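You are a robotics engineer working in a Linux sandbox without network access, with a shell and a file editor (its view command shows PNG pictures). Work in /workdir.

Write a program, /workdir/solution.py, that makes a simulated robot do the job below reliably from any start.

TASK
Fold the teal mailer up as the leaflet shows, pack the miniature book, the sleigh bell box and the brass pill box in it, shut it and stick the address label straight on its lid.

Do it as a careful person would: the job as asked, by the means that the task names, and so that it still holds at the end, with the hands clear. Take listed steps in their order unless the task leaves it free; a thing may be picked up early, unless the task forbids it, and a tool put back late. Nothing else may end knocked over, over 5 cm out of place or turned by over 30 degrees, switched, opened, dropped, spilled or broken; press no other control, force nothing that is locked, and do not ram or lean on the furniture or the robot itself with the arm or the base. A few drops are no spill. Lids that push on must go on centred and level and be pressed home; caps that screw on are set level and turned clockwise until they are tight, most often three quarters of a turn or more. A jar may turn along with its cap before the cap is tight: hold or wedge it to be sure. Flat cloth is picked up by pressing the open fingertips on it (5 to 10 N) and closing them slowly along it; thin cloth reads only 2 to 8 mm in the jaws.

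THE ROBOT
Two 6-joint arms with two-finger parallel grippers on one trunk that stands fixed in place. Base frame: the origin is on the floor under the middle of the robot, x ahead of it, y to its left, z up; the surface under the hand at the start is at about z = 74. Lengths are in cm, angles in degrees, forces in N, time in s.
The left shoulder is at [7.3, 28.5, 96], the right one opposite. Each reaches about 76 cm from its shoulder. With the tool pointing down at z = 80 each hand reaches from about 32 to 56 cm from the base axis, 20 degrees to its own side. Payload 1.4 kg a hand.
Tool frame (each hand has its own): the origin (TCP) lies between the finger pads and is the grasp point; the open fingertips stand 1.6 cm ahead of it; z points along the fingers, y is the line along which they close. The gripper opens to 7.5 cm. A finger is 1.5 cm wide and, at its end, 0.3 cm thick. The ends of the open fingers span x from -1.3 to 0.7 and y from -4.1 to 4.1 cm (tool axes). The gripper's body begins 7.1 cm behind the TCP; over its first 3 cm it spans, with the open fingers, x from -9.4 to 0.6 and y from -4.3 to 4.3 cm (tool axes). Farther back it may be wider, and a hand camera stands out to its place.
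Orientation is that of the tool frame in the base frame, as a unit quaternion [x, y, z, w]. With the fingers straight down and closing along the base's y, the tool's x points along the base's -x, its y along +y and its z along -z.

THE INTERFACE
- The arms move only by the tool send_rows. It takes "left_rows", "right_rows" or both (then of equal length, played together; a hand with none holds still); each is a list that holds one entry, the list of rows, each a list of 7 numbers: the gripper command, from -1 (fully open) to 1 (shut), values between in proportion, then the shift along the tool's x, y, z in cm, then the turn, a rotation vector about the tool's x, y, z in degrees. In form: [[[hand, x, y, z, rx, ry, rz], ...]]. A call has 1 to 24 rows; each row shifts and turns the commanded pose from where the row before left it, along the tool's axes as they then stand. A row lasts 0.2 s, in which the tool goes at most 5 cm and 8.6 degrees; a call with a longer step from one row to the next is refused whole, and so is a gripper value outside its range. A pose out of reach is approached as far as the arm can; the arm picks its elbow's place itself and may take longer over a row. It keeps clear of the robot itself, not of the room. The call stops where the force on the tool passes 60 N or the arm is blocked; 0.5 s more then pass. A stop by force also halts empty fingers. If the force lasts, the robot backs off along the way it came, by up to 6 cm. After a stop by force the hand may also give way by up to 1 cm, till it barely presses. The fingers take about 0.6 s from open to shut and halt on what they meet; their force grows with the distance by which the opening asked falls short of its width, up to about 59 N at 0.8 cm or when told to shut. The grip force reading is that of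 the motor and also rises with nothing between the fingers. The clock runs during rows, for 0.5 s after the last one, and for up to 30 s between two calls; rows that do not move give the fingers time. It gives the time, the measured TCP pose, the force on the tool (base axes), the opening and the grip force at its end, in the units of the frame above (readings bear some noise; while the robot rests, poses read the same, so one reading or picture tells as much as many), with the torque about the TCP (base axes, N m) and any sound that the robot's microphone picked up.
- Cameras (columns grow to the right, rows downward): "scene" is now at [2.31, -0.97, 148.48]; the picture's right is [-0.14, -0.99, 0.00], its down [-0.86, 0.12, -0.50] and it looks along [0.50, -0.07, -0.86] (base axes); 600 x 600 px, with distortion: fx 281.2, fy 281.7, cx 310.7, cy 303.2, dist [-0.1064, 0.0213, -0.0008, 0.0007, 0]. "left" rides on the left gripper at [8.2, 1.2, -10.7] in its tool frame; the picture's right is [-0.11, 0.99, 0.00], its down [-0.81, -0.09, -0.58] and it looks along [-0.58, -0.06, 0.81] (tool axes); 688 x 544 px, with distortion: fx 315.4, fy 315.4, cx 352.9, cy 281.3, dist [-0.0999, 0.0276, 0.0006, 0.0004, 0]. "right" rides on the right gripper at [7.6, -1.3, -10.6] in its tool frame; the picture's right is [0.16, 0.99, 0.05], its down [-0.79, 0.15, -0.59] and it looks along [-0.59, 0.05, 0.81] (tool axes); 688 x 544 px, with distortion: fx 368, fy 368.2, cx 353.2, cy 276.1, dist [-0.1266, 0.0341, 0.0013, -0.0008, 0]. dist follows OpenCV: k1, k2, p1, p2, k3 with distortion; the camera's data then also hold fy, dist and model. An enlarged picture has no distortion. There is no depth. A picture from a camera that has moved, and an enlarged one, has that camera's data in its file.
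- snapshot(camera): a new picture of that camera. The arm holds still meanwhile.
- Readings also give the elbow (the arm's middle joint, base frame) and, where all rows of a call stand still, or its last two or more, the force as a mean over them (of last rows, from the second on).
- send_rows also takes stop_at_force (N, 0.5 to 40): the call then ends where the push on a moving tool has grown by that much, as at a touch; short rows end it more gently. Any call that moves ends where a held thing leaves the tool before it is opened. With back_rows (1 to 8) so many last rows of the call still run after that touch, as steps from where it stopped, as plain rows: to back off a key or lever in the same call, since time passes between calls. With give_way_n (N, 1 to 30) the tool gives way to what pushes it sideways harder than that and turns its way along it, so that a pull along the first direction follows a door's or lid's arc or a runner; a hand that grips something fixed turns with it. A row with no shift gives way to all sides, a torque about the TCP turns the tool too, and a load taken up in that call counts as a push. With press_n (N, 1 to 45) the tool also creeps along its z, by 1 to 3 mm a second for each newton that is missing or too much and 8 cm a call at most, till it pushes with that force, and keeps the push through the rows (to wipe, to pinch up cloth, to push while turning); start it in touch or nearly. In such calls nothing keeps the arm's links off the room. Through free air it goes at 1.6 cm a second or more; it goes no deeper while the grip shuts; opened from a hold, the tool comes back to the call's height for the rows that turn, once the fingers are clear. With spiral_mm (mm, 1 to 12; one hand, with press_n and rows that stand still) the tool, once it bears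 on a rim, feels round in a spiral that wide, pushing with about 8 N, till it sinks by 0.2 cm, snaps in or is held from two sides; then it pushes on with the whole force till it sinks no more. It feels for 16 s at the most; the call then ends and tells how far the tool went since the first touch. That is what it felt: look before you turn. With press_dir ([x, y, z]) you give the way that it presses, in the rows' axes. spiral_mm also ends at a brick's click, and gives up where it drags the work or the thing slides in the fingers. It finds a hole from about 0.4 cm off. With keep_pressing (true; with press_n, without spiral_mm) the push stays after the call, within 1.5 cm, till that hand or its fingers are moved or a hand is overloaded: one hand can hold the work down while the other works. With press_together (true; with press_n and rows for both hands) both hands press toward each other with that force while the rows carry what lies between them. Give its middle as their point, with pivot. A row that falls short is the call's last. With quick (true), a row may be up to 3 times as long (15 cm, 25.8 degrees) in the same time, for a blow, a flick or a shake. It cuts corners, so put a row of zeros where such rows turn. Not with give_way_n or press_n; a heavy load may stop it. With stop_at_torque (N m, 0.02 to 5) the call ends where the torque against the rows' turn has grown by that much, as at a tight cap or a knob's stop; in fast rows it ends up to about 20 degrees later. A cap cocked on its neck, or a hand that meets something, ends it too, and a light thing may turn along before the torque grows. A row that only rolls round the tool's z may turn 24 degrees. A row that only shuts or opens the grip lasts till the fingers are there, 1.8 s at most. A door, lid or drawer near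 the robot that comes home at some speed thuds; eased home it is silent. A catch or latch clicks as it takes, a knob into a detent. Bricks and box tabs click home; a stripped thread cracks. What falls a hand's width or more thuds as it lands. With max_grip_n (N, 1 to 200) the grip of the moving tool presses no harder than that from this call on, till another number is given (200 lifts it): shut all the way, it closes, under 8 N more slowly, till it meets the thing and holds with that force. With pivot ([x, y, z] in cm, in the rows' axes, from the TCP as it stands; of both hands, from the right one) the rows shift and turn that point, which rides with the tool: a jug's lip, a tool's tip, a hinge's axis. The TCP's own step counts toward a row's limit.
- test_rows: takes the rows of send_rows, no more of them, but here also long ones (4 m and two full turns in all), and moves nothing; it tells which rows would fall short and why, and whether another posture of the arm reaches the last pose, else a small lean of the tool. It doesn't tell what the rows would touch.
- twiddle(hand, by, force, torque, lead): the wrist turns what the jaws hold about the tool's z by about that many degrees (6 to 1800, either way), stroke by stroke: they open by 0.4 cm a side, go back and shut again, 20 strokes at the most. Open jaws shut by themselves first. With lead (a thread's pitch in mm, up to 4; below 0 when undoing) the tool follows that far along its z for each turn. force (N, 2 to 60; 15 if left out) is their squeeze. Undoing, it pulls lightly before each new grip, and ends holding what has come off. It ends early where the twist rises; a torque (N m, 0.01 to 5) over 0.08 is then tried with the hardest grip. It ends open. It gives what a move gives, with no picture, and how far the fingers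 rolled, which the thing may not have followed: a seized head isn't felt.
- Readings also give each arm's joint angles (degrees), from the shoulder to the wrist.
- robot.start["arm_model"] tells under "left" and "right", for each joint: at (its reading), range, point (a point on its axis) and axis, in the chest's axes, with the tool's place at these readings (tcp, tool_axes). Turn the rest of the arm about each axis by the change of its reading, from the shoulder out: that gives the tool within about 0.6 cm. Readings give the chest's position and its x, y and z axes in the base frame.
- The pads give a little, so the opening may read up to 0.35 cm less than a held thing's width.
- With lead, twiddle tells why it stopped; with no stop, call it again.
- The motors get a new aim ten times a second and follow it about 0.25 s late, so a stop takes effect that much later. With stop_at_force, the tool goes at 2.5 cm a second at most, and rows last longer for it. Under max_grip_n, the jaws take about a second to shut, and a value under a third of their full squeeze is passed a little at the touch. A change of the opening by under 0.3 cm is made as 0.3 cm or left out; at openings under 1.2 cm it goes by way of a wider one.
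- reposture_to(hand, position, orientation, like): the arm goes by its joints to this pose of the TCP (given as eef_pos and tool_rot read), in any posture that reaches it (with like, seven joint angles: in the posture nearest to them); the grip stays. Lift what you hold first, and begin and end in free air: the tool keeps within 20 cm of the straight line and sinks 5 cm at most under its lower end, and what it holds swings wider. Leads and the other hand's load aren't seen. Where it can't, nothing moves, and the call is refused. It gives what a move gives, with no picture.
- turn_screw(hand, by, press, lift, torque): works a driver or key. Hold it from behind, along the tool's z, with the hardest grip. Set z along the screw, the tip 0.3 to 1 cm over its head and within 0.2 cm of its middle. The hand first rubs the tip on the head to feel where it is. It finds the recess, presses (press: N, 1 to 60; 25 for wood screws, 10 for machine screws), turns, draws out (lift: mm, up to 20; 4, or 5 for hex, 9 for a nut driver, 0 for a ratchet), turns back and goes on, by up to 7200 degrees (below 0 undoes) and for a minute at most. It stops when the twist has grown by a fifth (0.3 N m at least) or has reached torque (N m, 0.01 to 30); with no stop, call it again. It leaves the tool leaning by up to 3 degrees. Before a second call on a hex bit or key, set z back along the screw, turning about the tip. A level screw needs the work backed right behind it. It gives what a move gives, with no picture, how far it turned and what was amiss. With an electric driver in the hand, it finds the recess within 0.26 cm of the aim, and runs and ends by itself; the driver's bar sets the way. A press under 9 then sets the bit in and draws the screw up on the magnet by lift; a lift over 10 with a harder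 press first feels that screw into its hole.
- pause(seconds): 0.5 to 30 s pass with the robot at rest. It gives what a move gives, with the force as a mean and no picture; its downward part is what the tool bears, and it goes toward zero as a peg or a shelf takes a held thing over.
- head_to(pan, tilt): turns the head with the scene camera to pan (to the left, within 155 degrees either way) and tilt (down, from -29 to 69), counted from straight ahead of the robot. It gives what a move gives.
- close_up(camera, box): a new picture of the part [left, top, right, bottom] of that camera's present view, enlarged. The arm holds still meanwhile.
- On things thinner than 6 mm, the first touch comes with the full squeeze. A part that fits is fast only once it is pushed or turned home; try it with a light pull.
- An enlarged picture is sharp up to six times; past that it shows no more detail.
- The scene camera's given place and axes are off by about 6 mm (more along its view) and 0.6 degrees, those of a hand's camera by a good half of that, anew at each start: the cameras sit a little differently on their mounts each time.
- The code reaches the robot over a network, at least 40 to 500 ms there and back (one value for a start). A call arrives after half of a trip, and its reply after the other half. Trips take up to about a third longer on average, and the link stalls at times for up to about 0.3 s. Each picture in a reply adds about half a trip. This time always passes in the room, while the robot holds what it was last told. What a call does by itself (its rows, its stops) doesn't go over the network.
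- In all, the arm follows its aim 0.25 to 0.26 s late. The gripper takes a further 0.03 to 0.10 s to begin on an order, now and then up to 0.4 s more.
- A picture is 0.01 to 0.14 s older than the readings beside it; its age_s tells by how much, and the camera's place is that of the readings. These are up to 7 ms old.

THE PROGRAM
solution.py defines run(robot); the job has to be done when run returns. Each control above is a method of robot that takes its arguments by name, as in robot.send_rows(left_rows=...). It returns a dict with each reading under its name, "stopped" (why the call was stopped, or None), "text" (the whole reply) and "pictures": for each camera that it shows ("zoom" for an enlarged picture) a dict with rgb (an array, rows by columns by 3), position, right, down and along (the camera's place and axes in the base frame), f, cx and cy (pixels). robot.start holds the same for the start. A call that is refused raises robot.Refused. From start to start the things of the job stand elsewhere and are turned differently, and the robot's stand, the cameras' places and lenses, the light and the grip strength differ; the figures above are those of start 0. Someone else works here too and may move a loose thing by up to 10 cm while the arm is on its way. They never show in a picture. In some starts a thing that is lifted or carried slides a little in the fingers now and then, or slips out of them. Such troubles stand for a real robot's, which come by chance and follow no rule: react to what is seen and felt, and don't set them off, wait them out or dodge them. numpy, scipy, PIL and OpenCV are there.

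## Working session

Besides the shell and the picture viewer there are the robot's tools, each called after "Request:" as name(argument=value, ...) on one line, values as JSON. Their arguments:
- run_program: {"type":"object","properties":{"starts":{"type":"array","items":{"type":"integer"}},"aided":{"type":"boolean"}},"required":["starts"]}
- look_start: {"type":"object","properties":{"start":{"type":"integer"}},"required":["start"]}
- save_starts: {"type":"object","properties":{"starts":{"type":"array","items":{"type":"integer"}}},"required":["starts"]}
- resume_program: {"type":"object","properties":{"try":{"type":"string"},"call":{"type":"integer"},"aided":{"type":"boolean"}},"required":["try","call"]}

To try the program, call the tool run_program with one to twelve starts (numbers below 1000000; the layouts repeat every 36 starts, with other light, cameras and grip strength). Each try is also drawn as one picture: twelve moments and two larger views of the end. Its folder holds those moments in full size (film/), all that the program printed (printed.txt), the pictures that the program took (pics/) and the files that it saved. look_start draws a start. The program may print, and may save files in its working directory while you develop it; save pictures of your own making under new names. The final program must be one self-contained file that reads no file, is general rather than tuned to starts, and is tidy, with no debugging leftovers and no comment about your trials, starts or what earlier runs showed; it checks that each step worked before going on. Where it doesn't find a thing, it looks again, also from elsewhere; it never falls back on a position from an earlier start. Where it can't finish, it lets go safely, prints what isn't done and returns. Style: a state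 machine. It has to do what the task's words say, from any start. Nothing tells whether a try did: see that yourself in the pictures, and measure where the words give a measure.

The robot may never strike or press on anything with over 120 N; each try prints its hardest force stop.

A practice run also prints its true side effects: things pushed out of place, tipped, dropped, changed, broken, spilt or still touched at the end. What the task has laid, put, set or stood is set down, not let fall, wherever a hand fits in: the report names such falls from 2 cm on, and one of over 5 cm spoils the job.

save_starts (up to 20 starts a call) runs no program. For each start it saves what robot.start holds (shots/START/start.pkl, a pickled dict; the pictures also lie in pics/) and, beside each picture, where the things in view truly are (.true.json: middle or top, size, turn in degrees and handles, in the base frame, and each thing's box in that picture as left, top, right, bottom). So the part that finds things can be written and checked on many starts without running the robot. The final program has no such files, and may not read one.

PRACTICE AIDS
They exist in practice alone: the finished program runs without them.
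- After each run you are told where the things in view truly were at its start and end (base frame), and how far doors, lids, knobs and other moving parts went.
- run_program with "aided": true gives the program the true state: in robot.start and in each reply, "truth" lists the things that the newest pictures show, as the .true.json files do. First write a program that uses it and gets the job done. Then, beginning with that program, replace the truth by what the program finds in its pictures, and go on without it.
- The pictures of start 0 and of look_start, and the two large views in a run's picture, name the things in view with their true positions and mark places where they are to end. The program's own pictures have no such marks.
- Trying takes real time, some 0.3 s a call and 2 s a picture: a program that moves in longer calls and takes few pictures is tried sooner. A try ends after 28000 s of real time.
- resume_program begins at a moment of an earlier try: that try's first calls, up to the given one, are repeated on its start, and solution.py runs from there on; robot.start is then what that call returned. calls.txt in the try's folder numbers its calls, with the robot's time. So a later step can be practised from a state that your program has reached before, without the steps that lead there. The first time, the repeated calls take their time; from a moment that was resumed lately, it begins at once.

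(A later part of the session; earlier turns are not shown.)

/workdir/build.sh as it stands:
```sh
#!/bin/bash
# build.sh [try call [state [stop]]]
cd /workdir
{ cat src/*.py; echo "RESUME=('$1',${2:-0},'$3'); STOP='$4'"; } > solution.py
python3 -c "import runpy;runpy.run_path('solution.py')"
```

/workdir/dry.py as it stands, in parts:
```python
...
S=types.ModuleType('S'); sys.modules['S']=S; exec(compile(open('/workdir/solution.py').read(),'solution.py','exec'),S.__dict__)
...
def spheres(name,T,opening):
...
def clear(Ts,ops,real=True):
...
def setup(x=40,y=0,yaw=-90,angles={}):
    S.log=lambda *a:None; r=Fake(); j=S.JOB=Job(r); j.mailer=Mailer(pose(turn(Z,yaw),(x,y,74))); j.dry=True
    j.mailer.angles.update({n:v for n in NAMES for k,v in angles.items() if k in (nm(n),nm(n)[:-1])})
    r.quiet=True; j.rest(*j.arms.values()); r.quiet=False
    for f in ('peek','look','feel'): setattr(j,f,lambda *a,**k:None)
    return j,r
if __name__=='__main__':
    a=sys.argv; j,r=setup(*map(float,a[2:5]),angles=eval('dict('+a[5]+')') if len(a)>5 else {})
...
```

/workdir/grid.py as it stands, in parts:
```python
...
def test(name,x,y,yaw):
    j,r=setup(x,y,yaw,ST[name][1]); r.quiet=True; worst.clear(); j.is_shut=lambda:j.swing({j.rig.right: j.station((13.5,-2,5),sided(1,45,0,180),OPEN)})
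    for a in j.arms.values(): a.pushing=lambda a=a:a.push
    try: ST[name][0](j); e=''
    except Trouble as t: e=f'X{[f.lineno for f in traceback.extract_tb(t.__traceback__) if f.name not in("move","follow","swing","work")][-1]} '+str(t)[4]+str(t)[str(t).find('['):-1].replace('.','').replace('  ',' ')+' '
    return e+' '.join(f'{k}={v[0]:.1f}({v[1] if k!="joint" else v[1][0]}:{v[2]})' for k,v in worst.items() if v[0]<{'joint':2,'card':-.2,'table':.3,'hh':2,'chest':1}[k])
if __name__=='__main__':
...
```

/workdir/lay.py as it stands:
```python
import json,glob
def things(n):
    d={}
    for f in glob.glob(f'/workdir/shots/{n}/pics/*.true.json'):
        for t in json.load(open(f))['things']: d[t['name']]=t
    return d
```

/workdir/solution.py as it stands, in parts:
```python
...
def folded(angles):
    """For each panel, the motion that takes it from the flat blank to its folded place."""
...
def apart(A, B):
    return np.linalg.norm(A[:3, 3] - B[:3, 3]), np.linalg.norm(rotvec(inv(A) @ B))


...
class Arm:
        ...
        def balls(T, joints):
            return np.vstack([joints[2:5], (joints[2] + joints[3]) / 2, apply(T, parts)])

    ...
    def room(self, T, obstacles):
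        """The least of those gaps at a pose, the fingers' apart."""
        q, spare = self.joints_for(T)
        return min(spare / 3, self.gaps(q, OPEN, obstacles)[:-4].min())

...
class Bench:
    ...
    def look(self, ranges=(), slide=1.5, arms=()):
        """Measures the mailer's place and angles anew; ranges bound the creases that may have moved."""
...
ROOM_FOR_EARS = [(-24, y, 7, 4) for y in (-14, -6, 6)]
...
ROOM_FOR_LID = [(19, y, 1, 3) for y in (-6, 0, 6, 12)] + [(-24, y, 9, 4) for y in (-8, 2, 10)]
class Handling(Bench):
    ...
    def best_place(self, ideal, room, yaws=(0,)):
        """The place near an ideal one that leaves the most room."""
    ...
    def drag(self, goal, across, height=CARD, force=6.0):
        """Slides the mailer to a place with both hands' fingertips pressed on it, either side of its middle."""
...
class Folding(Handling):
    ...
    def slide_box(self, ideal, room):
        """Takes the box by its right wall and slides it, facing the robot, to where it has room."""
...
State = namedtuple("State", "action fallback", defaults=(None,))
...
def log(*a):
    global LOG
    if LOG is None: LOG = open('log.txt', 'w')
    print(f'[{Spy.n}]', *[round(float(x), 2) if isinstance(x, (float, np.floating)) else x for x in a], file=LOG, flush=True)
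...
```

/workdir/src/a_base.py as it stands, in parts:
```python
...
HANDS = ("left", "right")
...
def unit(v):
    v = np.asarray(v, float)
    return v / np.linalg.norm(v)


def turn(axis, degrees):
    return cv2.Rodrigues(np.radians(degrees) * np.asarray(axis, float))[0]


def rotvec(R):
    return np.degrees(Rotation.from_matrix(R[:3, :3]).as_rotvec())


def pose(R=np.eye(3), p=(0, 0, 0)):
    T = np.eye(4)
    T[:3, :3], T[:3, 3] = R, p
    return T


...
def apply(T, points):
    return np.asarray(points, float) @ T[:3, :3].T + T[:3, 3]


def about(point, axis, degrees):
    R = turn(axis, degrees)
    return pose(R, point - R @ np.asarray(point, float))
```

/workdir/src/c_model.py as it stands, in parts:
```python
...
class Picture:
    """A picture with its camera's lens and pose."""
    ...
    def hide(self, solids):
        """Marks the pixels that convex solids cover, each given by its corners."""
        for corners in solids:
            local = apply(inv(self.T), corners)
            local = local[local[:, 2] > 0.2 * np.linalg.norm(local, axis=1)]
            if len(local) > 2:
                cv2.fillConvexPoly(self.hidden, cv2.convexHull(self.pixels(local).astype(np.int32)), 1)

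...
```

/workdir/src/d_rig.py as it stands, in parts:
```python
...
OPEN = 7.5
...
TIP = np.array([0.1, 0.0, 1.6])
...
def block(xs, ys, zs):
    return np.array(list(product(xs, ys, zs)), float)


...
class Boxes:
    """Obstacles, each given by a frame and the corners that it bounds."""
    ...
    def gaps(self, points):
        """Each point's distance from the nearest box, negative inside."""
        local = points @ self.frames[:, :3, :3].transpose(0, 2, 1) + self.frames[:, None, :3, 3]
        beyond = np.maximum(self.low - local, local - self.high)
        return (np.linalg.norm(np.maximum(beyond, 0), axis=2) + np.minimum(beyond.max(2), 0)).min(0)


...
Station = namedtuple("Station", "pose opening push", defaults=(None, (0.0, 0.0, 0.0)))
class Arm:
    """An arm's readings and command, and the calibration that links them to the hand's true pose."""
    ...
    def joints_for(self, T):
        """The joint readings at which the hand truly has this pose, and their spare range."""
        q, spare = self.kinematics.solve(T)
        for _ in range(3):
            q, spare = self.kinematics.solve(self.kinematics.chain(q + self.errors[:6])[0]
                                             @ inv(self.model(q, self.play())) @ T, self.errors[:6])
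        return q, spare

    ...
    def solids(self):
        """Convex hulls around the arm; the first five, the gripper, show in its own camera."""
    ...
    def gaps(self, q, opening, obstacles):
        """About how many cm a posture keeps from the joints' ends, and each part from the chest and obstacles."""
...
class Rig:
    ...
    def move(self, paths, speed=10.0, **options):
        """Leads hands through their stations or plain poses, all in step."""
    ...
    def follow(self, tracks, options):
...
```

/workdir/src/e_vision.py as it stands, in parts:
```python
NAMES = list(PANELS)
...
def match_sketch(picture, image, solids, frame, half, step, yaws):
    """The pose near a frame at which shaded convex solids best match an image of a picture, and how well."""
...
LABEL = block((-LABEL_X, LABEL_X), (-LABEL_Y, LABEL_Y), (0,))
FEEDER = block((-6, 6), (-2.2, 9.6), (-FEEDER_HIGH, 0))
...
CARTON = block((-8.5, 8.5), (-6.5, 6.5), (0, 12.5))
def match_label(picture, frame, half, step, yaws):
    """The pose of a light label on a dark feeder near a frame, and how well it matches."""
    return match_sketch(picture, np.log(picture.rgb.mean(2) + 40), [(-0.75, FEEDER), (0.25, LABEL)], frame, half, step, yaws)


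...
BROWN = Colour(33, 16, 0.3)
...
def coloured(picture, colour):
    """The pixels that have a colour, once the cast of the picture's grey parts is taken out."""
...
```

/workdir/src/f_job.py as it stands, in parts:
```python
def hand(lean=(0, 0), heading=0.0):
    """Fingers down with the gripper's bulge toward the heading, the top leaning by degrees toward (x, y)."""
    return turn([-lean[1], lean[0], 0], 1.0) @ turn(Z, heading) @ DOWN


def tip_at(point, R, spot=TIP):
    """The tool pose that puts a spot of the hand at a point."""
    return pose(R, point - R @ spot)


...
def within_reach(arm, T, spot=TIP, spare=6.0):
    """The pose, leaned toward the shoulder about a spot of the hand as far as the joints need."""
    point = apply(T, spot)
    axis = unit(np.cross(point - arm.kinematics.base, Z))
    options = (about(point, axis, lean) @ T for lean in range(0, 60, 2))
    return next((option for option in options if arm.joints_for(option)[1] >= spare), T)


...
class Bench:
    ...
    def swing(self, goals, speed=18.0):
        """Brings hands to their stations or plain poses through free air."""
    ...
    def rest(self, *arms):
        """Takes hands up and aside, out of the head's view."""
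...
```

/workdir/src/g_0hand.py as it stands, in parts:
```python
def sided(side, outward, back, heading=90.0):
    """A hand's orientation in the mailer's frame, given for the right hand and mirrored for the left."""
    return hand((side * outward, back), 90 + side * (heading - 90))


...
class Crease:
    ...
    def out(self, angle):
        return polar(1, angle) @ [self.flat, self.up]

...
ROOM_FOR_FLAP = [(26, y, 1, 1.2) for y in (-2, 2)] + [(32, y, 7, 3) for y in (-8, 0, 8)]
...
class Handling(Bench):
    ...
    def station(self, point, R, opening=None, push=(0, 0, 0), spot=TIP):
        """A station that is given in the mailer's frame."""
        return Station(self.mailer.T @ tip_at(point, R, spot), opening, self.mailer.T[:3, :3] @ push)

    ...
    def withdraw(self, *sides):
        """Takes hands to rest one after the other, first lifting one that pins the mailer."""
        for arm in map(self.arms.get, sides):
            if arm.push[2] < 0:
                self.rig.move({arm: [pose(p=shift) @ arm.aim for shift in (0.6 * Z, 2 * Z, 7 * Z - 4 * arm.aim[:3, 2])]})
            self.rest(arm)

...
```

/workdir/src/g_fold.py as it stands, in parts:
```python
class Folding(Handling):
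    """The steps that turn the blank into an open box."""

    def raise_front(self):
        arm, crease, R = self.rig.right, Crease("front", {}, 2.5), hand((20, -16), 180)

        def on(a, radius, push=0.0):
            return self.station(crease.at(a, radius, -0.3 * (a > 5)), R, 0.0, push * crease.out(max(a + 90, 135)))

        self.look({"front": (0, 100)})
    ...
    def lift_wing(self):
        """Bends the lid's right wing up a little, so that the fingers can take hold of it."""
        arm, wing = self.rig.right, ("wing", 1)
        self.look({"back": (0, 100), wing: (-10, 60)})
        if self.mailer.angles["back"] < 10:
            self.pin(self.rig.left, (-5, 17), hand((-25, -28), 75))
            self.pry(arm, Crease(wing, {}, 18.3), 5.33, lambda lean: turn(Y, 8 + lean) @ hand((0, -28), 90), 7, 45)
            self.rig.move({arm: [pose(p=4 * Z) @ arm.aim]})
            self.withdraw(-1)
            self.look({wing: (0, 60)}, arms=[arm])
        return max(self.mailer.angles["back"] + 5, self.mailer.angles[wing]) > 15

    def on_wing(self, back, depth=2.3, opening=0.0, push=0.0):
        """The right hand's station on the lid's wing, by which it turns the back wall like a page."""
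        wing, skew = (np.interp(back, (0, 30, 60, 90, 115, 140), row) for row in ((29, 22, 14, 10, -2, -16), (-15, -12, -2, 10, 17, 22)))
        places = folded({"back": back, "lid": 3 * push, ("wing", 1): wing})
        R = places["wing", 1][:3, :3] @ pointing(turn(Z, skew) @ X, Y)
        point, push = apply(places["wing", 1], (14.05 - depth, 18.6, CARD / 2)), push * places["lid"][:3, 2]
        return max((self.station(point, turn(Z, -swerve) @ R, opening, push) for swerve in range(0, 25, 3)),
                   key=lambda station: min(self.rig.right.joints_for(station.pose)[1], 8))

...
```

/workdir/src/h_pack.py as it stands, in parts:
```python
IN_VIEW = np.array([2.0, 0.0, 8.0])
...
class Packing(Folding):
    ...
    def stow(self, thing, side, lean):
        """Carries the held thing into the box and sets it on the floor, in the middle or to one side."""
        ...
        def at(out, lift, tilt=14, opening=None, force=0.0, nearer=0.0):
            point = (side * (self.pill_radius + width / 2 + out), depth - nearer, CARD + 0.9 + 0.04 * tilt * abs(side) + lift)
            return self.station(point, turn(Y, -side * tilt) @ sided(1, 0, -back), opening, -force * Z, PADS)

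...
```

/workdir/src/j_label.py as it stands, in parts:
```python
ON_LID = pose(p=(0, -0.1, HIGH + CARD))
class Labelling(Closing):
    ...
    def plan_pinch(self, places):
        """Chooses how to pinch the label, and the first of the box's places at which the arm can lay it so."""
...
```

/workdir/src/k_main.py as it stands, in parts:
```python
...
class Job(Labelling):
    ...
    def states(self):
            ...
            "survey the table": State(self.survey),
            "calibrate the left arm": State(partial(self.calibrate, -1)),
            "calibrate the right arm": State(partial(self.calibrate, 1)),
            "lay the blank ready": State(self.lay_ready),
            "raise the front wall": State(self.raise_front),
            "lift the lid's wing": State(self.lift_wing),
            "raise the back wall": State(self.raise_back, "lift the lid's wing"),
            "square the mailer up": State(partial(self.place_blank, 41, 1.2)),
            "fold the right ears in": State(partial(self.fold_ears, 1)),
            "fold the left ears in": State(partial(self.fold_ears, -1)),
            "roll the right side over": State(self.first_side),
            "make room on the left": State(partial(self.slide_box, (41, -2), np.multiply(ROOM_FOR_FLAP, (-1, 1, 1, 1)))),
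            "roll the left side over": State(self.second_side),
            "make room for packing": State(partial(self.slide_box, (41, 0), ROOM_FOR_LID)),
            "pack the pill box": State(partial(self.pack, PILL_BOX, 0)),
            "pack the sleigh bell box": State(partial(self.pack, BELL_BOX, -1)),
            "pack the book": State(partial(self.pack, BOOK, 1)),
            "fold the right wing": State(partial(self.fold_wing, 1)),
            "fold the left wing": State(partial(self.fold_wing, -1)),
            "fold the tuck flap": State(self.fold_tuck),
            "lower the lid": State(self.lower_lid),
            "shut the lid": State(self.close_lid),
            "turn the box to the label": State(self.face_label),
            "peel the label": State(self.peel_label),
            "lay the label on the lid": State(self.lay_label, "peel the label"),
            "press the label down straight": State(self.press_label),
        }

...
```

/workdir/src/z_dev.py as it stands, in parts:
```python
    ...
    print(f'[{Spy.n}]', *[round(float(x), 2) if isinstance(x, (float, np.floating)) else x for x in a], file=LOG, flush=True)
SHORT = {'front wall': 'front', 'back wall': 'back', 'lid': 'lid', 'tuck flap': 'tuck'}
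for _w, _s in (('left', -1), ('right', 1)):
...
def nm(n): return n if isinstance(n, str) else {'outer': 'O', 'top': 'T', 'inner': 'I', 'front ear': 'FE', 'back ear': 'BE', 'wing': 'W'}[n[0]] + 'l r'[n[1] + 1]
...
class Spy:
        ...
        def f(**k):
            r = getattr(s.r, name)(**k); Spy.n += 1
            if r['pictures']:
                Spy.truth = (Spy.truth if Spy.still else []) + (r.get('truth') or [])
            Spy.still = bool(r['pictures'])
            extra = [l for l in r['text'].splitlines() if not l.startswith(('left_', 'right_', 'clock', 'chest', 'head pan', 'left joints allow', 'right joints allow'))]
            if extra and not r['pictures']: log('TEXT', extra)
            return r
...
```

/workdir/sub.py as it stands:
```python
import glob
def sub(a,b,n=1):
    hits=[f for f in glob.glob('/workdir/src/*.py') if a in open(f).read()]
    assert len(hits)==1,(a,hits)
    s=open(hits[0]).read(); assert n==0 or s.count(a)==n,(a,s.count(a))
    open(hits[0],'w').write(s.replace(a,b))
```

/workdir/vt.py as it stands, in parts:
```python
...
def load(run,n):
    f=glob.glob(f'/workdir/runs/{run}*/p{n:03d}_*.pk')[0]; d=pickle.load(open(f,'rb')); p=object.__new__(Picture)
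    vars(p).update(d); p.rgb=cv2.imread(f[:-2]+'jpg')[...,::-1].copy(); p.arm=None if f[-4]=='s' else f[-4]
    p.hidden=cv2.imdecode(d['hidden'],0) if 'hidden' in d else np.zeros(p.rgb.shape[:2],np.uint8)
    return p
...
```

```bash
cd /workdir && (python3 grid.py front,earsR,earsL "[(x,y,w) for x in (39,43) for y in (-8,16) for w in (-78,-90,-102)]" > /tmp/a.txt & (python3 grid.py side1  "[(x,y,w) for x in (39,43) for y in (-8,16) for w in (-78,-90,-102)]";python3 grid.py side2  "[(x,y,w) for x in (39,43) for y in (-14,10) for w in (-81,-90,-99)]") > /tmp/b.txt; wait; cat /tmp/a.txt /tmp/b.txt)
```

```text
front (43, 16, -102) hh=1.4(fore/j5:1131)
earsR (39, -8, -78) X1308 r[ -0 91 14 92 -39 -21] 
earsR (39, -8, -102) chest=0.1(Rstalk:1307)
earsR (39, 16, -78) X1307 r[ 21 78 14 78 -44  6] 
earsR (39, 16, -102) chest=0.1(Rstalk:1307)
earsR (43, -8, -78) X1308 r[ -0 91 14 92 -40 -21] 
earsR (43, 16, -78) X1308 r[ 23 90 14 72 -42 10] 
earsL (39, -8, -78) chest=0.1(Lstalk:1307)
earsL (39, -8, -102) X1308 l[-17 90 14 77 42 -1] 
earsL (39, 16, -78) chest=0.1(Lstalk:1307)
earsL (39, 16, -102) X1308 l[ 9 91 14 98 36 32] 
earsL (43, -8, -102) X1308 l[-16 90 14 79 42  0] 
earsL (43, 16, -90) X1308 l[13 91 14 93 39 22] 
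earsL (43, 16, -102) X1095 r[54 84 14 72 23 64] 
side1 (39, 16, -102) X1446 r[-33 -0 74 88  0 -33] 
side1 (43, 16, -102) X1449 r[ 56 75 14 86 20 -23] 
```

```bash
cd /workdir && cat it3.py | head -40; cat t3.py | head -30; python3 -c "
from lay import things
for k,t in things(15).items():
    if not k.startswith('teal mailer ') : print(k, {a:b for a,b in t.items() if a in ('centre','size','yaw','top')})"
```

```text
from dry import *
from lay import things
out=[]; k=2.5
for n in range(36):
    s=pickle.load(open(f'shots/{n}/start.pkl','rb')); T=things(n); z=T['teal mailer']['centre'][2]
    p=Picture(s['pictures']['scene'])
    xs,ys=np.meshgrid(np.arange(88,8,-1/k),np.arange(62,-58,-1/k),indexing='ij')
    v=np.clip(sample(p.rgb,p.project(np.dstack([xs,ys,xs*0+z])))[...,::-1]*1.15,0,255).astype(np.uint8).copy()
    for name in NAMES:
        P=apply(pose(turn(Z,-90),(40,3,0)),np.c_[PANELS[name][3],np.zeros(len(PANELS[name][3]))])
        cv2.polylines(v,[np.int32(np.c_[62-P[:,1],88-P[:,0]]*k)],True,(0,0,255),1)
    cv2.putText(v,str(n),(3,190),0,.7,(0,255,255),2); out.append(v)
cv2.imwrite('pics/m.png',np.vstack([np.hstack(out[i:i+6]) for i in range(0,36,6)]))
from dry import *
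from lay import things
import time
t0=time.time()
for n in range(36):
    s=pickle.load(open(f'shots/{n}/start.pkl','rb')); T=things(n); p=Picture(s['pictures']['scene']); z=T['teal mailer']['centre'][2]-.2
    for h in HANDS: p.hide(Arm(s,h).solids())
    def rep(name,F,m,mod=360):
        if name not in T: return f' | ({F[0,3]:.0f},{F[1,3]:.0f}) {m:.2f}'
        return f" | {np.linalg.norm(F[:2,3]-T[name]['centre'][:2]):.0f} {(rotvec(F)[2]-T[name]['yaw']+mod/2)%mod-mod/2:.0f} {m:.2f}"
    m=Mailer(pose(p=(40,5,z))); q=search_mailer(m,p,25,range(0,360,8)); out=rep('teal mailer',m.T,q)
    F,_=match_label(p,pose(p=(42,28,z+7.5)),36,.4,range(-180,1,10)); out+=rep('address label',*match_label(p,F,2,.2,[k+d for k in range(0,360,90) for d in range(-9,10,3)]))
    b=coloured(p,BROWN)
    out+=rep('order tray',*match_sketch(p,b,[(1.,TRAY),(0.,TRAY*[.84,.9,0]+.6*Z)],pose(p=(42,-32,z)),24,.4,range(0,180,6)),180)
    out+=rep('mailing carton',*match_sketch(p,b,[(1.,CARTON)],pose(p=(64,36,z)),24,.6,range(0,180,15)),180)
    print(n,out)
print(time.time()-t0)
teal mailer {'centre': [42.3, 0.6, 74.4], 'size': [19.6, 11.8, 0.3], 'yaw': -102.0}
miniature book {'centre': [30.2, -32.8, 75.7], 'size': [5.0, 6.9, 1.7], 'yaw': 15.0}
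sleigh bell box {'centre': [31.5, -45.4, 75.8], 'size': [7.9, 5.1, 1.9], 'yaw': -6.0}
brass pill box {'centre': [34.5, -39.5, 75.7], 'size': [4.5, 4.5, 1.7], 'yaw': -63.0}
address label {'centre': [44.6, 35.9, 81.7], 'size': [10.0, 9.2, 0.0], 'yaw': -89.0}
order tray {'centre': [32.0, -39.6, 74.9], 'size': [14.0, 23.8, 1.3], 'yaw': -169.0}
label feeder {'centre': [48.3, 35.9, 78.0], 'size': [12.0, 11.8, 7.5], 'yaw': -89.0}
mailing carton left flap {'centre': [62.1, 33.3, 83.6]}
```

```bash
cd /workdir && python3 - <<'E'
from sub import sub
import re,glob
sub('''def within_reach(arm, T, spot=TIP, spare=6.0):
    """The pose, leaned toward the shoulder about a spot of the hand as far as the joints need."""
    point = apply(T, spot)
    axis = unit(np.cross(point - arm.kinematics.base, Z))
    options = (about(point, axis, lean) @ T for lean in range(0, 60, 2))
    return next((option for option in options if arm.joints_for(option)[1] >= spare), T)


''','')
sub('''    def give(self, q):''','''    def within_reach(self, T, spot=TIP, spare=3.0, most=20):
        """The pose, leaned toward the shoulder and rolled about a spot of the hand as far as the joints need."""
        point = apply(T, spot)
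        axis = unit(np.cross(point - self.kinematics.base, Z))
        for lean in range(most):
            option = about(point, axis, lean) @ T
            q, left = self.joints_for(option)
            excess = abs(q[5]) + spare + 0.5 - self.kinematics.range[5, 1]
            if 0 < excess < 15:
                option = option @ about(spot, Z, -excess * np.sign(q[5]))
                left = self.joints_for(option)[1]
            if left >= spare:
                return option
        return T

    def give(self, q):''')
sub('''    def follow(self, tracks, options):
''','''    def follow(self, tracks, options):
        tracks = {arm: [Station(arm.within_reach(T), *rest) for T, *rest in track] for arm, track in tracks.items()}
''')
sub('arm.joints_for(within_reach(arm, T))','arm.joints_for(arm.within_reach(T))')
sub('within_reach(arm, pose(hand(np.multiply(lean, (1, s)), s * heading * share), middle + extra))','arm.within_reach(pose(hand(np.multiply(lean, (1, s)), s * heading * share), middle + extra), TIP, 6, 50)')
sub('within_reach(arm, top @ tip_at(0, turn(Z, heading) @ hand((20, 0)), IN_VIEW), IN_VIEW, 10)','arm.within_reach(top @ tip_at(0, turn(Z, heading) @ hand((20, 0)), IN_VIEW), IN_VIEW, 10, 60)')
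sub('within_reach(arm, tip_at(self.label[:3, 3] + [1, 2, 6], turn(Z, heading) @ hand((-11, 4))))','arm.within_reach(tip_at(self.label[:3, 3] + [1, 2, 6], turn(Z, heading) @ hand((-11, 4))), TIP, 6, 50)')
sub('ROOM_FOR_EARS + ROOM_FOR_FLAP, range(-12, 13, 3))','ROOM_FOR_EARS + ROOM_FOR_FLAP, range(-9, 10, 3))')
E
grep -n "within_reach(arm" src/*.py
cat > all.py <<'E'
"""all.py layouts [first last] : kinematic run of the whole chain on the true layouts"""
from dry import *
import dry,grid
from lay import things
worst=grid.worst; _c=grid._clear
def clear3(Ts,ops,real=True):
    r=_c(Ts,ops,real)
    if real:
        for n in HANDS:
            a,t=spheres(n,Ts[n],ops[n])
            for k,b in S.JOB.fixtures.items():
                d=Boxes([b]).gaps(a[:,:3])-a[:,3]
                if d.min()<r.get('fix',(99,))[0]: r['fix']=(d.min(),n[0]+t[d.argmin()]+'/'+k)
    return r
grid._clear=clear3
def world(n):
    T=things(n); M=T['teal mailer']; dz=74-(M['centre'][2]-.15)
    P=lambda t,z=None:pose(turn(Z,t['yaw']),(*t['centre'][:2],t['centre'][2]+dz if z is None else z))
    j,r=setup(*M['centre'][:2],M['yaw']); r.quiet=True
    s=pickle.load(open(f'shots/{n}/start.pkl','rb')); p=Picture(s['pictures']['scene']); z=74-dz
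    for h in HANDS: p.hide(Arm(s,h).solids())
    if 'address label' in T: j.label=P(T['address label'])
    else: j.label=pose(p=dz*Z)@match_label(p,pose(p=(42,28,z+7.5)),36,.4,range(-180,1,10))[0]
    j.fixtures['feeder']=j.label,np.vstack([FEEDER,LABEL])
    if 'order tray' in T: t=T['order tray']; j.fixtures['tray']=P(t,74),block(*[(-a/2,a/2) for a in t['size'][:2]],(0,2.4))
    C,m=match_sketch(p,coloured(p,BROWN),[(1.,CARTON)],pose(p=(64,34,z)),24,.6,range(0,180,15))
    if m>.45: j.fixtures['carton']=pose(p=dz*Z)@C,CARTON
    for a in j.arms.values(): a.pushing=lambda a=a:a.push
    j.is_shut=lambda:(j.swing({j.rig.right: j.station((13.5,-2,5),sided(1,45,0,180),OPEN)}),j.withdraw(1))
    j.find_label=lambda p:True; j.rig.picture=lambda *a,**k:None
    return j,r
def peel(j):
    arm=j.rig.left; at=partial(j.on_label,j.label); j.plan_pinch([j.mailer.T]); j.swing({arm:at(-6,3,4.)})
    j.rig.move({arm:[at(-5,-1.8,4.),at(-3.2,-1.8,4.),at(-2.4,.3,4.),at(-1.8,.35),at(-4,9)]}); j.label_on_lid=lambda:j.mailer.T@ON_LID
W,E,R1,B=grid.W,grid.E,grid.R1,grid.B
AFTER={'front wall':dict(front=82),"lid's wing":dict(Wr=27),'back wall':dict(W,Wr=5),'right ears':dict(FEr=92,BEr=92),'left ears':dict(E,front=82,back=81),'right side':R1,'left side':B,'right wing':dict(Wr=95),'left wing':dict(Wl=95),'tuck':dict(tuck=51),'lower':dict(lid=35)}
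if __name__=='__main__':
  for n in eval(sys.argv[1]):
    j,r=world(n); st_=j.states(); out=[]; goals=[]
    for k,(name,state) in enumerate(st_.items()):
        if k<4: continue
        worst.clear(); e=''
        moving=any(w in name for w in('ready','square','room','turn the'))
        if moving or len(sys.argv)<3 or any(w in name for w in sys.argv[2].split(',')):
          try:
            if name=='pack the book': grid.stow(j)
            elif name.startswith('peel'): peel(j)
            elif not name.startswith('pack'): state.action()
          except Trouble as t:
            e=f'X{[f.lineno for f in traceback.extract_tb(t.__traceback__) if f.name not in("move","follow","swing","work","both")][-1]} '+str(t)[4]+str(t)[str(t).find('['):-1].replace('.','').replace('  ',' ')+' '
            w=dict(worst); j.rest(*j.arms.values()); worst.clear(); worst.update(w)
        e+=' '.join(f'{k}={v[0]:.1f}({v[1] if k!="joint" else v[1][0]}:{v[2]})' for k,v in worst.items() if v[0]<{'joint':0,'card':-.2 if name not in('lower the lid','shut the lid') else -2,'table':.3,'hh':2,'chest':1,'fix':.3 if 'peel' not in name else -.8}[k])
        if e: out.append(f'   {name[-16:]}: {e}')
        for key,a in AFTER.items():
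            if key in name: j.mailer.angles.update({m:v for m in NAMES for k,v in a.items() if k in (nm(m),nm(m)[:-1])})
        if moving: goals.append(f'({j.mailer.T[0,3]:.0f},{j.mailer.T[1,3]:.0f},{rotvec(j.mailer.T)[2]:.0f})')
    print(n,*goals); print('\n'.join(out),end='\n'*bool(out),flush=True)
E
./build.sh x 0 '' '' && time (python3 all.py "range(0,12,2)" > /tmp/a.txt & python3 all.py "range(1,12,2)" > /tmp/b.txt; wait; cat /tmp/a.txt /tmp/b.txt)
```

```text
0 (43,-1,-90) (41,0,-90) (41,-2,-87) (41,-2,-87) (41,-2,-87)
   shut the lid: hh=1.2(body/carr:1717)
2 (39,-3,-90) (41,-3,-90) (41,-10,-90) (41,-3,-90) (41,-3,-90)
   ld the left wing: fix=-0.0(lcam/carton:1627)
   shut the lid: hh=1.2(body/carr:1717)
4 (43,3,-99) (38,2,-90) (41,-8,-90) (41,0,-90) (42,6,-103)
   se the back wall: fix=-0.7(lcam/feeder:1104)
   re the mailer up: card=-0.3(Lcarr/front:1187)
   the left ears in: fix=-0.4(lbody/feeder:1316)
   shut the lid: hh=1.2(body/carr:1717)
6 (39,8,-90) (41,8,-90) (41,-2,-90) (41,3,-90) (41,3,-90)
   se the back wall: fix=-0.7(lcam/feeder:1104)
   shut the lid: hh=1.2(body/carr:1717)
8 (39,0,-90) (41,0,-90) (41,-5,-90) (41,0,-90) (41,0,-90)
   se the back wall: fix=-0.8(lcam/feeder:1104)
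   shut the lid: hh=1.2(body/carr:1717)
10 (39,-8,-84) (39,-8,-84) (41,-16,-87) (41,-10,-90) (41,-10,-90)
   se the back wall: fix=-0.7(lcam/feeder:1104)
   shut the lid: hh=1.2(body/carr:1717)
1 (38,-6,-90) (41,-2,-90) (41,-9,-90) (41,-3,-90) (41,-3,-90)
    the blank ready: chest=0.6(Rcam:1195)
   re the mailer up: card=-0.2(Rcarr/lid:1187)
   the left ears in: fix=-1.2(lbody/carton:1316)
   shut the lid: hh=1.2(body/carr:1717)
3 (40,0,-90) (40,0,-90) (41,-6,-90) (41,0,-90) (42,6,-103)
   se the back wall: fix=-0.8(lcam/feeder:1104)
   the left ears in: fix=-1.1(lj5/carton:1316)
   shut the lid: hh=1.2(body/carr:1717)
5 (43,0,-90) (41,0,-90) (41,-2,-90) (41,0,-90) (42,6,-103)
   se the back wall: fix=-0.3(lcam/feeder:1104)
   shut the lid: hh=1.2(body/carr:1717)
7 (39,0,-90) (41,0,-90) (41,-2,-90) (41,0,-90) (42,6,-90)
   e left side over: fix=-1.6(lcam/feeder:1347)
   shut the lid: hh=1.2(body/carr:1717)
9 (39,13,-87) (42,12,-90) (41,0,-90) (42,10,-90) (42,10,-90)
   re the mailer up: card=-0.9(Lcarr/Wl:1187)
   lower the lid: X1676 r[ 39 64 14 78 -16 43] 
   shut the lid: hh=1.2(body/carr:1717)
11 (39,0,-90) (41,0,-90) (41,-2,-90) (41,0,-90) (42,6,-103)
   shut the lid: hh=1.2(body/carr:1717)
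real	1m39.004s
user	3m15.760s
sys	0m0.430s
```

```bash
cd /workdir && grep -n "sided(s, 30\|sided(-1, 30\|9.5 \* s\|-9.5" src_old/*.py | cut -c1-200; grep -n "sided(1, 28" src_old/*.py | cut -c1-220; sed -n 1676p solution.py;  sed -n 1717p solution.py; python3 - <<'E'
from sub import sub
sub('(-21.8, 0), hand((-22, 0), 0), OPEN, 30)','(-21.8, -0.6), hand((-17, 0), 0), OPEN, 30)')
sub('ROOM_FOR_EARS = [(-24, y, 7, 4) for y in (-14, -6, 6)]','ROOM_FOR_EARS = [(-24, y, 7, 4) for y in (-14, -6, 6)] + [(-23, 14, 7, 3), (-29, 12, 14, 3)]')
sub('[(32, y, 7, 3) for y in (-8, 0, 8)]','[(32, y, 7, 3) for y in (-12, -6, 0, 8)]')
E
./build.sh x 0 '' '' && time (python3 all.py "range(12,36,2)" > /tmp/a.txt & python3 all.py "range(13,36,2)" > /tmp/b.txt; wait; cat /tmp/a.txt /tmp/b.txt | grep -v "shut the lid: hh=1.2(body/carr:1717)$")
```

```text
src_old/i_lid.py:6:        self.pin(self.arms[s], (9.5 * s, -2, HIGH + CARD), sided(s, 30, -16))
src_old/i_lid.py:67:            return self.station(crease.at(angle, 9.6, -0.15), sided(1, 28, -8), 0.0, force * crease.out(angle + 90), TIP_CORNER * [1, 0, 1])
src_old/i_lid.py:88:            R, opening = turn(X, max(slope, 0)) @ sided(1, 28, 0, 180), np.linalg.norm(rear - front)
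src_old/i_lid.py:92:            R = turn(X, lean) @ sided(1, 28, 0, 180)
        self.swing({arm: raised(on(start), 9)})
        self.work(arm, [pressing(82, 15, 5, 3), pressing(90, 8, 5, 4), pressing(93, 8, 5, 8)], 2)
12 (43,-8,-90) (41,-7,-90) (40,0,-90) (41,-7,-90) (41,-7,-90)
   the left ears in: fix=-0.8(lbody/feeder:1316)
   room on the left: card=-0.4(Rcarr/Wr:1481)
   e left side over: fix=-1.2(lcarr/feeder:1134)
14 (39,0,-90) (41,0,-90) (41,-2,-90) (41,0,-90) (42,6,-103)
    the blank ready: chest=0.8(Lcam:1195)
16 (39,-10,-90) (41,-9,-87) (42,-17,-90) (41,-9,-90) (42,6,-90)
    the blank ready: chest=0.9(Rcam:1195)
   se the back wall: fix=0.3(lcam/feeder:1104)
   the left ears in: fix=0.3(lcam/feeder:1319)
   room for packing: card=-0.2(Rcarr/Wr:1481)
18 (42,9,-90) (41,8,-90) (41,-2,-90) (41,7,-90) (42,6,-103)
   se the back wall: fix=-0.4(rcam/tray:1288)
20 (42,0,-90) (42,0,-90) (41,-7,-90) (41,0,-90) (42,6,-103)
   se the back wall: fix=0.3(lcam/feeder:1104)
   the left ears in: fix=-1.7(lbody/carton:1315)
22 (42,0,-90) (41,0,-90) (41,-2,-90) (41,0,-90) (42,6,-103)
   se the back wall: fix=0.3(lcam/feeder:1104)
24 (41,5,-90) (41,5,-90) (41,-2,-90) (41,1,-90) (42,6,-103)
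   se the back wall: fix=0.3(lcam/feeder:1104)
26 (39,0,-90) (41,0,-90) (41,-4,-90) (41,0,-90) (42,6,-90)
   se the back wall: fix=0.3(lcam/feeder:1104)
28 (43,0,-90) (41,0,-90) (41,-6,-90) (41,0,-90) (41,0,-90)
30 (42,-6,-93) (38,11,-93) (41,0,-90) (42,10,-90) (42,10,-90)
    the blank ready: fix=-0.6(rfing/tray:1187)
   se the back wall: fix=-0.8(rcam/tray:1288)
   re the mailer up: card=-0.7(Rcarr/front:1187) fix=-1.0(rfing/tray:1187)
   lower the lid: X1676 r[ 39 64 14 78 -16 43] 
32 (39,0,-90) (41,0,-90) (41,-7,-90) (41,0,-90) (41,0,-90)
    the blank ready: chest=0.5(Rcam:1195)
34 (39,-11,-90) (41,-11,-87) (41,3,-90) (42,-11,-90) (42,1,-103)
   se the back wall: fix=0.3(lcam/feeder:1104)
   e left side over: fix=-4.0(lfing/feeder:1139)
13 (39,0,-90) (41,0,-90) (41,-2,-90) (41,0,-90) (42,6,-103)
15 (43,0,-90) (41,0,-90) (41,-5,-90) (41,0,-90) (41,0,-90)
   the left ears in: fix=-0.7(lj5/carton:1316)
17 (43,0,-90) (41,0,-90) (41,-2,-90) (41,0,-90) (42,6,-90)
19 (44,-1,-90) (42,-1,-87) (41,-7,-90) (41,-1,-90) (42,6,-103)
   room on the left: card=-0.4(Rcarr/lid:1481)
21 (44,1,-93) (44,1,-93) (41,-8,-90) (41,-3,-90) (41,-3,-90)
   room on the left: card=-1.1(Rcarr/lid:1481)
   e left side over: fix=-0.1(lbody/feeder:1347)
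23 (39,0,-90) (41,0,-90) (41,-2,-90) (41,0,-90) (42,6,-103)
25 (39,0,-90) (41,0,-90) (41,-2,-90) (41,0,-90) (42,6,-90)
27 (39,-8,-93) (41,-8,-90) (40,-14,-90) (41,-9,-90) (41,-9,-90)
   se the back wall: fix=0.3(lcam/feeder:1104)
   re the mailer up: card=-0.2(Rcarr/Wr:1187)
   e left side over: fix=-0.1(lbody/feeder:1347)
29 (39,0,-90) (41,-1,-90) (41,-7,-90) (41,0,-90) (41,0,-90)
31 (38,15,-93) (41,16,-90) (41,2,-90) (41,13,-87) (41,13,-87)
   e the front wall: chest=0.9(Rmotor:1242)
   se the back wall: fix=0.1(rcam/tray:1288)
   re the mailer up: card=-1.0(Rcarr/Wr:1187)
   lower the lid: X1676 r[ 42 65 14 77 -16 43] 
33 (39,-1,-90) (41,-1,-90) (41,-8,-90) (41,-1,-90) (41,-1,-90)
   se the back wall: fix=0.3(lcam/feeder:1104)
35 (39,5,-90) (41,5,-90) (41,-3,-90) (41,0,-90) (42,6,-103)
   se the back wall: fix=0.3(lcam/feeder:1104)
real	3m29.951s
user	6m52.475s
sys	0m0.693s
```

```bash
cd /workdir && sed -n 1288p solution.py; python3 - <<'E'
from sub import sub
sub('''        places, things = np.array([*folded(self.mailer.angles).values()]), Boxes(self.fixtures.values())
''','''        places = np.array([*folded(self.mailer.angles).values()])
''')
sub('''
        def crowding(T):
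            overlap = np.maximum(balls[:, 3] - things.gaps(apply(T, balls[:, :3])), 0)
            return sum(part.max(initial=0) ** 2 for part in (overlap[balls[:, 0] > 0], overlap[balls[:, 0] <= 0]))
''','''        pillars = [(Boxes([(frame, np.vstack([corners + 99 * Z, corners - 99 * Z]))]),
                    apply(frame, corners)[:, 2].max() - self.table) for frame, corners in self.fixtures.values()]

        def crowding(T):
            overlap = np.max([np.minimum(balls[:, 3] - pillar.gaps(apply(T, balls[:, :3])), 4 * (top + balls[:, 3] - balls[:, 2]))
                              for pillar, top in pillars], axis=0)
            return sum(part.max(initial=0) ** 2 for part in (overlap[balls[:, 0] > 0], overlap[balls[:, 0] <= 0]))
''')
sub('np.divide(move, (3, 12, 8))','np.divide(move, (3, 18, 6))')
sub('''    def place_blank(self, distance, tolerance):
        """Turns the blank to face the robot, stroke by stroke, and slides it to where it has room."""
        self.look()
        goal = self.best_place(pose(turn(Z, -90), (distance, 0, self.table)), ROOM_FOR_EARS + ROOM_FOR_FLAP, range(-9, 10, 3))
        log('goal', goal[:2, 3], rotvec(goal)[2])
        for _ in range(7):
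            off, askew = apart(self.mailer.T, goal)
            if off < tolerance and askew < 3 * tolerance:
                return True
            step = goal
''','''    def work_place(self, span, room):
        """A place nearby, within a span from right to left if it can be, where the mailer faces the robot."""
        self.look()
        x, y = np.clip(apply(self.mailer.T, 5 * Y)[:2] - (5, 0), (39, span[0]), (42, span[1]))
        goal = self.best_place(pose(turn(Z, -90), (x, y, self.table)), room, range(-9, 10, 3))
        log('goal', goal[:2, 3], rotvec(goal)[2])
        return goal

    def lies_at(self, goal, slack=1.0):
        return np.divide(apart(self.mailer.T, goal), (1.3, 3.5)).max() < slack

    def place_blank(self):
        """Turns the blank to face the robot, stroke by stroke, and slides it to where it has room."""
        goal, slack = self.work_place((-3, 5), ROOM_FOR_EARS + ROOM_FOR_FLAP), 1.0
        for _ in range(8):
            if self.lies_at(goal, slack):
                return True
            step, askew = goal, apart(self.mailer.T, goal)[1]
''')
sub('''[])
            self.drag(step,''','''[])
            elif self.lies_at(goal, 4):
                slack += 0.5
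            self.drag(step,''')
sub('''
    def lay_ready(self):
        return self.place_blank(np.clip(apply(self.mailer.T, 5 * Y)[0] - 4, 39, 43), 1.5)
''','')
sub('State(self.lay_ready)','State(self.place_blank)')
sub('State(partial(self.place_blank, 41, 1.2))','State(self.place_blank)')
sub('''    def slide_box(self, ideal, room):''','''    def slide_box(self, span, room):''')
sub('''        arm, goal = self.rig.right, self.best_place(pose(turn(Z, -90), (*ideal, self.table)), room, range(-9, 10, 3))
        log('goal', goal[:2, 3], rotvec(goal)[2])
        self.look()
        if np.divide(apart(self.mailer.T, goal), (1.5, 4)).max() > 1:
''','''        arm, goal = self.rig.right, self.work_place(span, room)
        if not self.lies_at(goal, 1.2):
''')
sub('return np.divide(apart(self.mailer.T, goal), (2.5, 7)).max() < 1','return self.lies_at(goal, 2)')
sub('self.slide_box, (41, -2), np','self.slide_box, (-10, 3), np')
sub('self.slide_box, (41, 0), ROOM_FOR_LID)),','self.slide_box, (-7, 4), ROOM_FOR_PACKING + ROOM_FOR_LID)),')
sub('''            "fold the right wing"''','''            "make room for the lid": State(partial(self.slide_box, (-8, 5), ROOM_FOR_LID)),
            "fold the right wing"''')
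sub('ROOM_FOR_LID = [(19, y, 1, 3) for y in (-6, 0, 6, 12)] + [','ROOM_FOR_PACKING = [(19, y, 1, 3) for y in (-6, 0, 6, 12)]\nROOM_FOR_LID = [')
sub('''        arm = self.arms[s]

        def rolling(''','''        arm, self.rig.clicks = self.arms[s], 0

        def rolling(''')
E
./build.sh x 0 '' '' && time (python3 all.py "(1,4,7,9,12,16,18,20)" > /tmp/a.txt & python3 all.py "(3,10,11,21,27,30,31,34)" > /tmp/b.txt; wait; cat /tmp/a.txt /tmp/b.txt | grep -v "shut the lid: hh=1.2(body/carr:....)$\|fix=0.3")
```

```text
        self.work(arm, [self.on_wing(max(angle, back), push=2.6) for angle in (8, 20, 30, 45, 60, 78)], 5)
1 (39,-9,-90) (39,-3,-90) (39,-9,-90) (39,-7,-90) (39,-7,-90) (39,-7,-90)
    the blank ready: chest=0.6(Rcam:1199)
4 (39,2,-90) (39,2,-90) (39,-7,-90) (38,-1,-90) (38,-1,-90) (42,6,-103)
   se the back wall: fix=-0.4(rcam/tray:1299)
   the left ears in: fix=-0.3(lbody/feeder:1327)
   room for packing: card=-0.4(Rcarr/Wr:1490)
   d the right wing: chest=0.5(Lcam:1643)
   ld the left wing: chest=0.6(Rcam:1643)
   shut the lid: hh=1.2(body/carr:1726) chest=0.1(Lcam:1718)
7 (39,-2,-90) (39,-2,-90) (39,-6,-90) (39,-6,-90) (39,-6,-90) (42,6,-90)
9 (39,14,-90) (39,14,-90) (39,3,-90) (39,12,-90) (39,5,-90) (39,5,-90)
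12 (42,-8,-90) (42,-8,-90) (42,-13,-90) (42,-8,-90) (42,-8,-90) (42,-8,-90)
   the left ears in: fix=-0.5(lbody/feeder:1327)
16 (39,-10,-90) (39,-10,-90) (39,-18,-90) (39,-10,-90) (39,-10,-90) (42,6,-90)
    the blank ready: chest=0.9(Rcam:1199)
18 (42,9,-90) (42,9,-90) (42,3,-90) (42,7,-90) (42,5,-90) (42,6,-103)
   se the back wall: fix=-0.4(rcam/tray:1299)
20 (42,-1,-90) (42,-1,-90) (42,-7,-90) (42,-7,-90) (42,-7,-90) (42,6,-103)
   the left ears in: fix=-1.6(lbody/carton:1326)
3 (39,-2,-90) (39,-2,-90) (39,-6,-90) (39,-6,-90) (39,-6,-90) (42,6,-103)
   the left ears in: fix=-0.4(lj5/carton:1327)
10 (38,-8,-87) (38,-8,-87) (39,-17,-90) (39,-10,-90) (39,-10,-90) (39,-10,-90)
   e the front wall: chest=1.0(Rbody:1253)
11 (39,5,-90) (39,5,-90) (39,3,-90) (39,3,-90) (39,3,-90) (42,6,-103)
21 (44,1,-93) (44,1,-93) (42,-9,-90) (42,-3,-90) (42,-3,-90) (42,-3,-90)
   room on the left: card=-0.6(Rcarr/lid:1490)
27 (39,-10,-90) (39,-10,-90) (39,-15,-90) (39,-9,-90) (39,-9,-90) (39,-9,-90)
30 (39,12,-90) (37,11,-93) (39,3,-90) (39,11,-90) (39,5,-90) (39,5,-90)
   se the back wall: fix=-0.6(rcam/tray:1299)
   he right ears in: chest=0.7(Rcam:1326)
31 (39,16,-90) (39,16,-90) (39,3,-90) (39,14,-90) (39,5,-90) (42,6,-103)
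34 (39,-11,-90) (39,-11,-90) (39,-22,-90) (39,-15,-90) (39,-15,-90) (42,1,-103)
   ld the tuck flap: X1668 r[ 30 23 163 -88 15 -86] 
real	2m28.037s
user	4m52.734s
sys	0m0.630s
```

```bash
cd /workdir && python3 - <<'E'
from sub import sub
sub('ROOM_FOR_LID = [(-24, y, 9, 4) for y in (-8, 2, 10)]','ROOM_FOR_LID = [(-27, y, 12.5, 3) for y in (2, 8, 14)] + [(-16, y, 3, 3) for y in (-6, 0, 6)]')
sub('def work_place(self, span, room):','def work_place(self, nearest, span, room):')
sub('(39, span[0]), (42','(nearest, span[0]), (42')
sub('self.work_place((-3, 5)','self.work_place(39, (-3, 5)')
sub('self.work_place(span, room)','self.work_place(40.5, span, room)')
sub('product(range(-3, 5), range(-20, 23), yaws)','product(range(-1, 4), range(-20, 23), yaws)')
E
./build.sh x 0 '' ''
```

```text
(no output)
```

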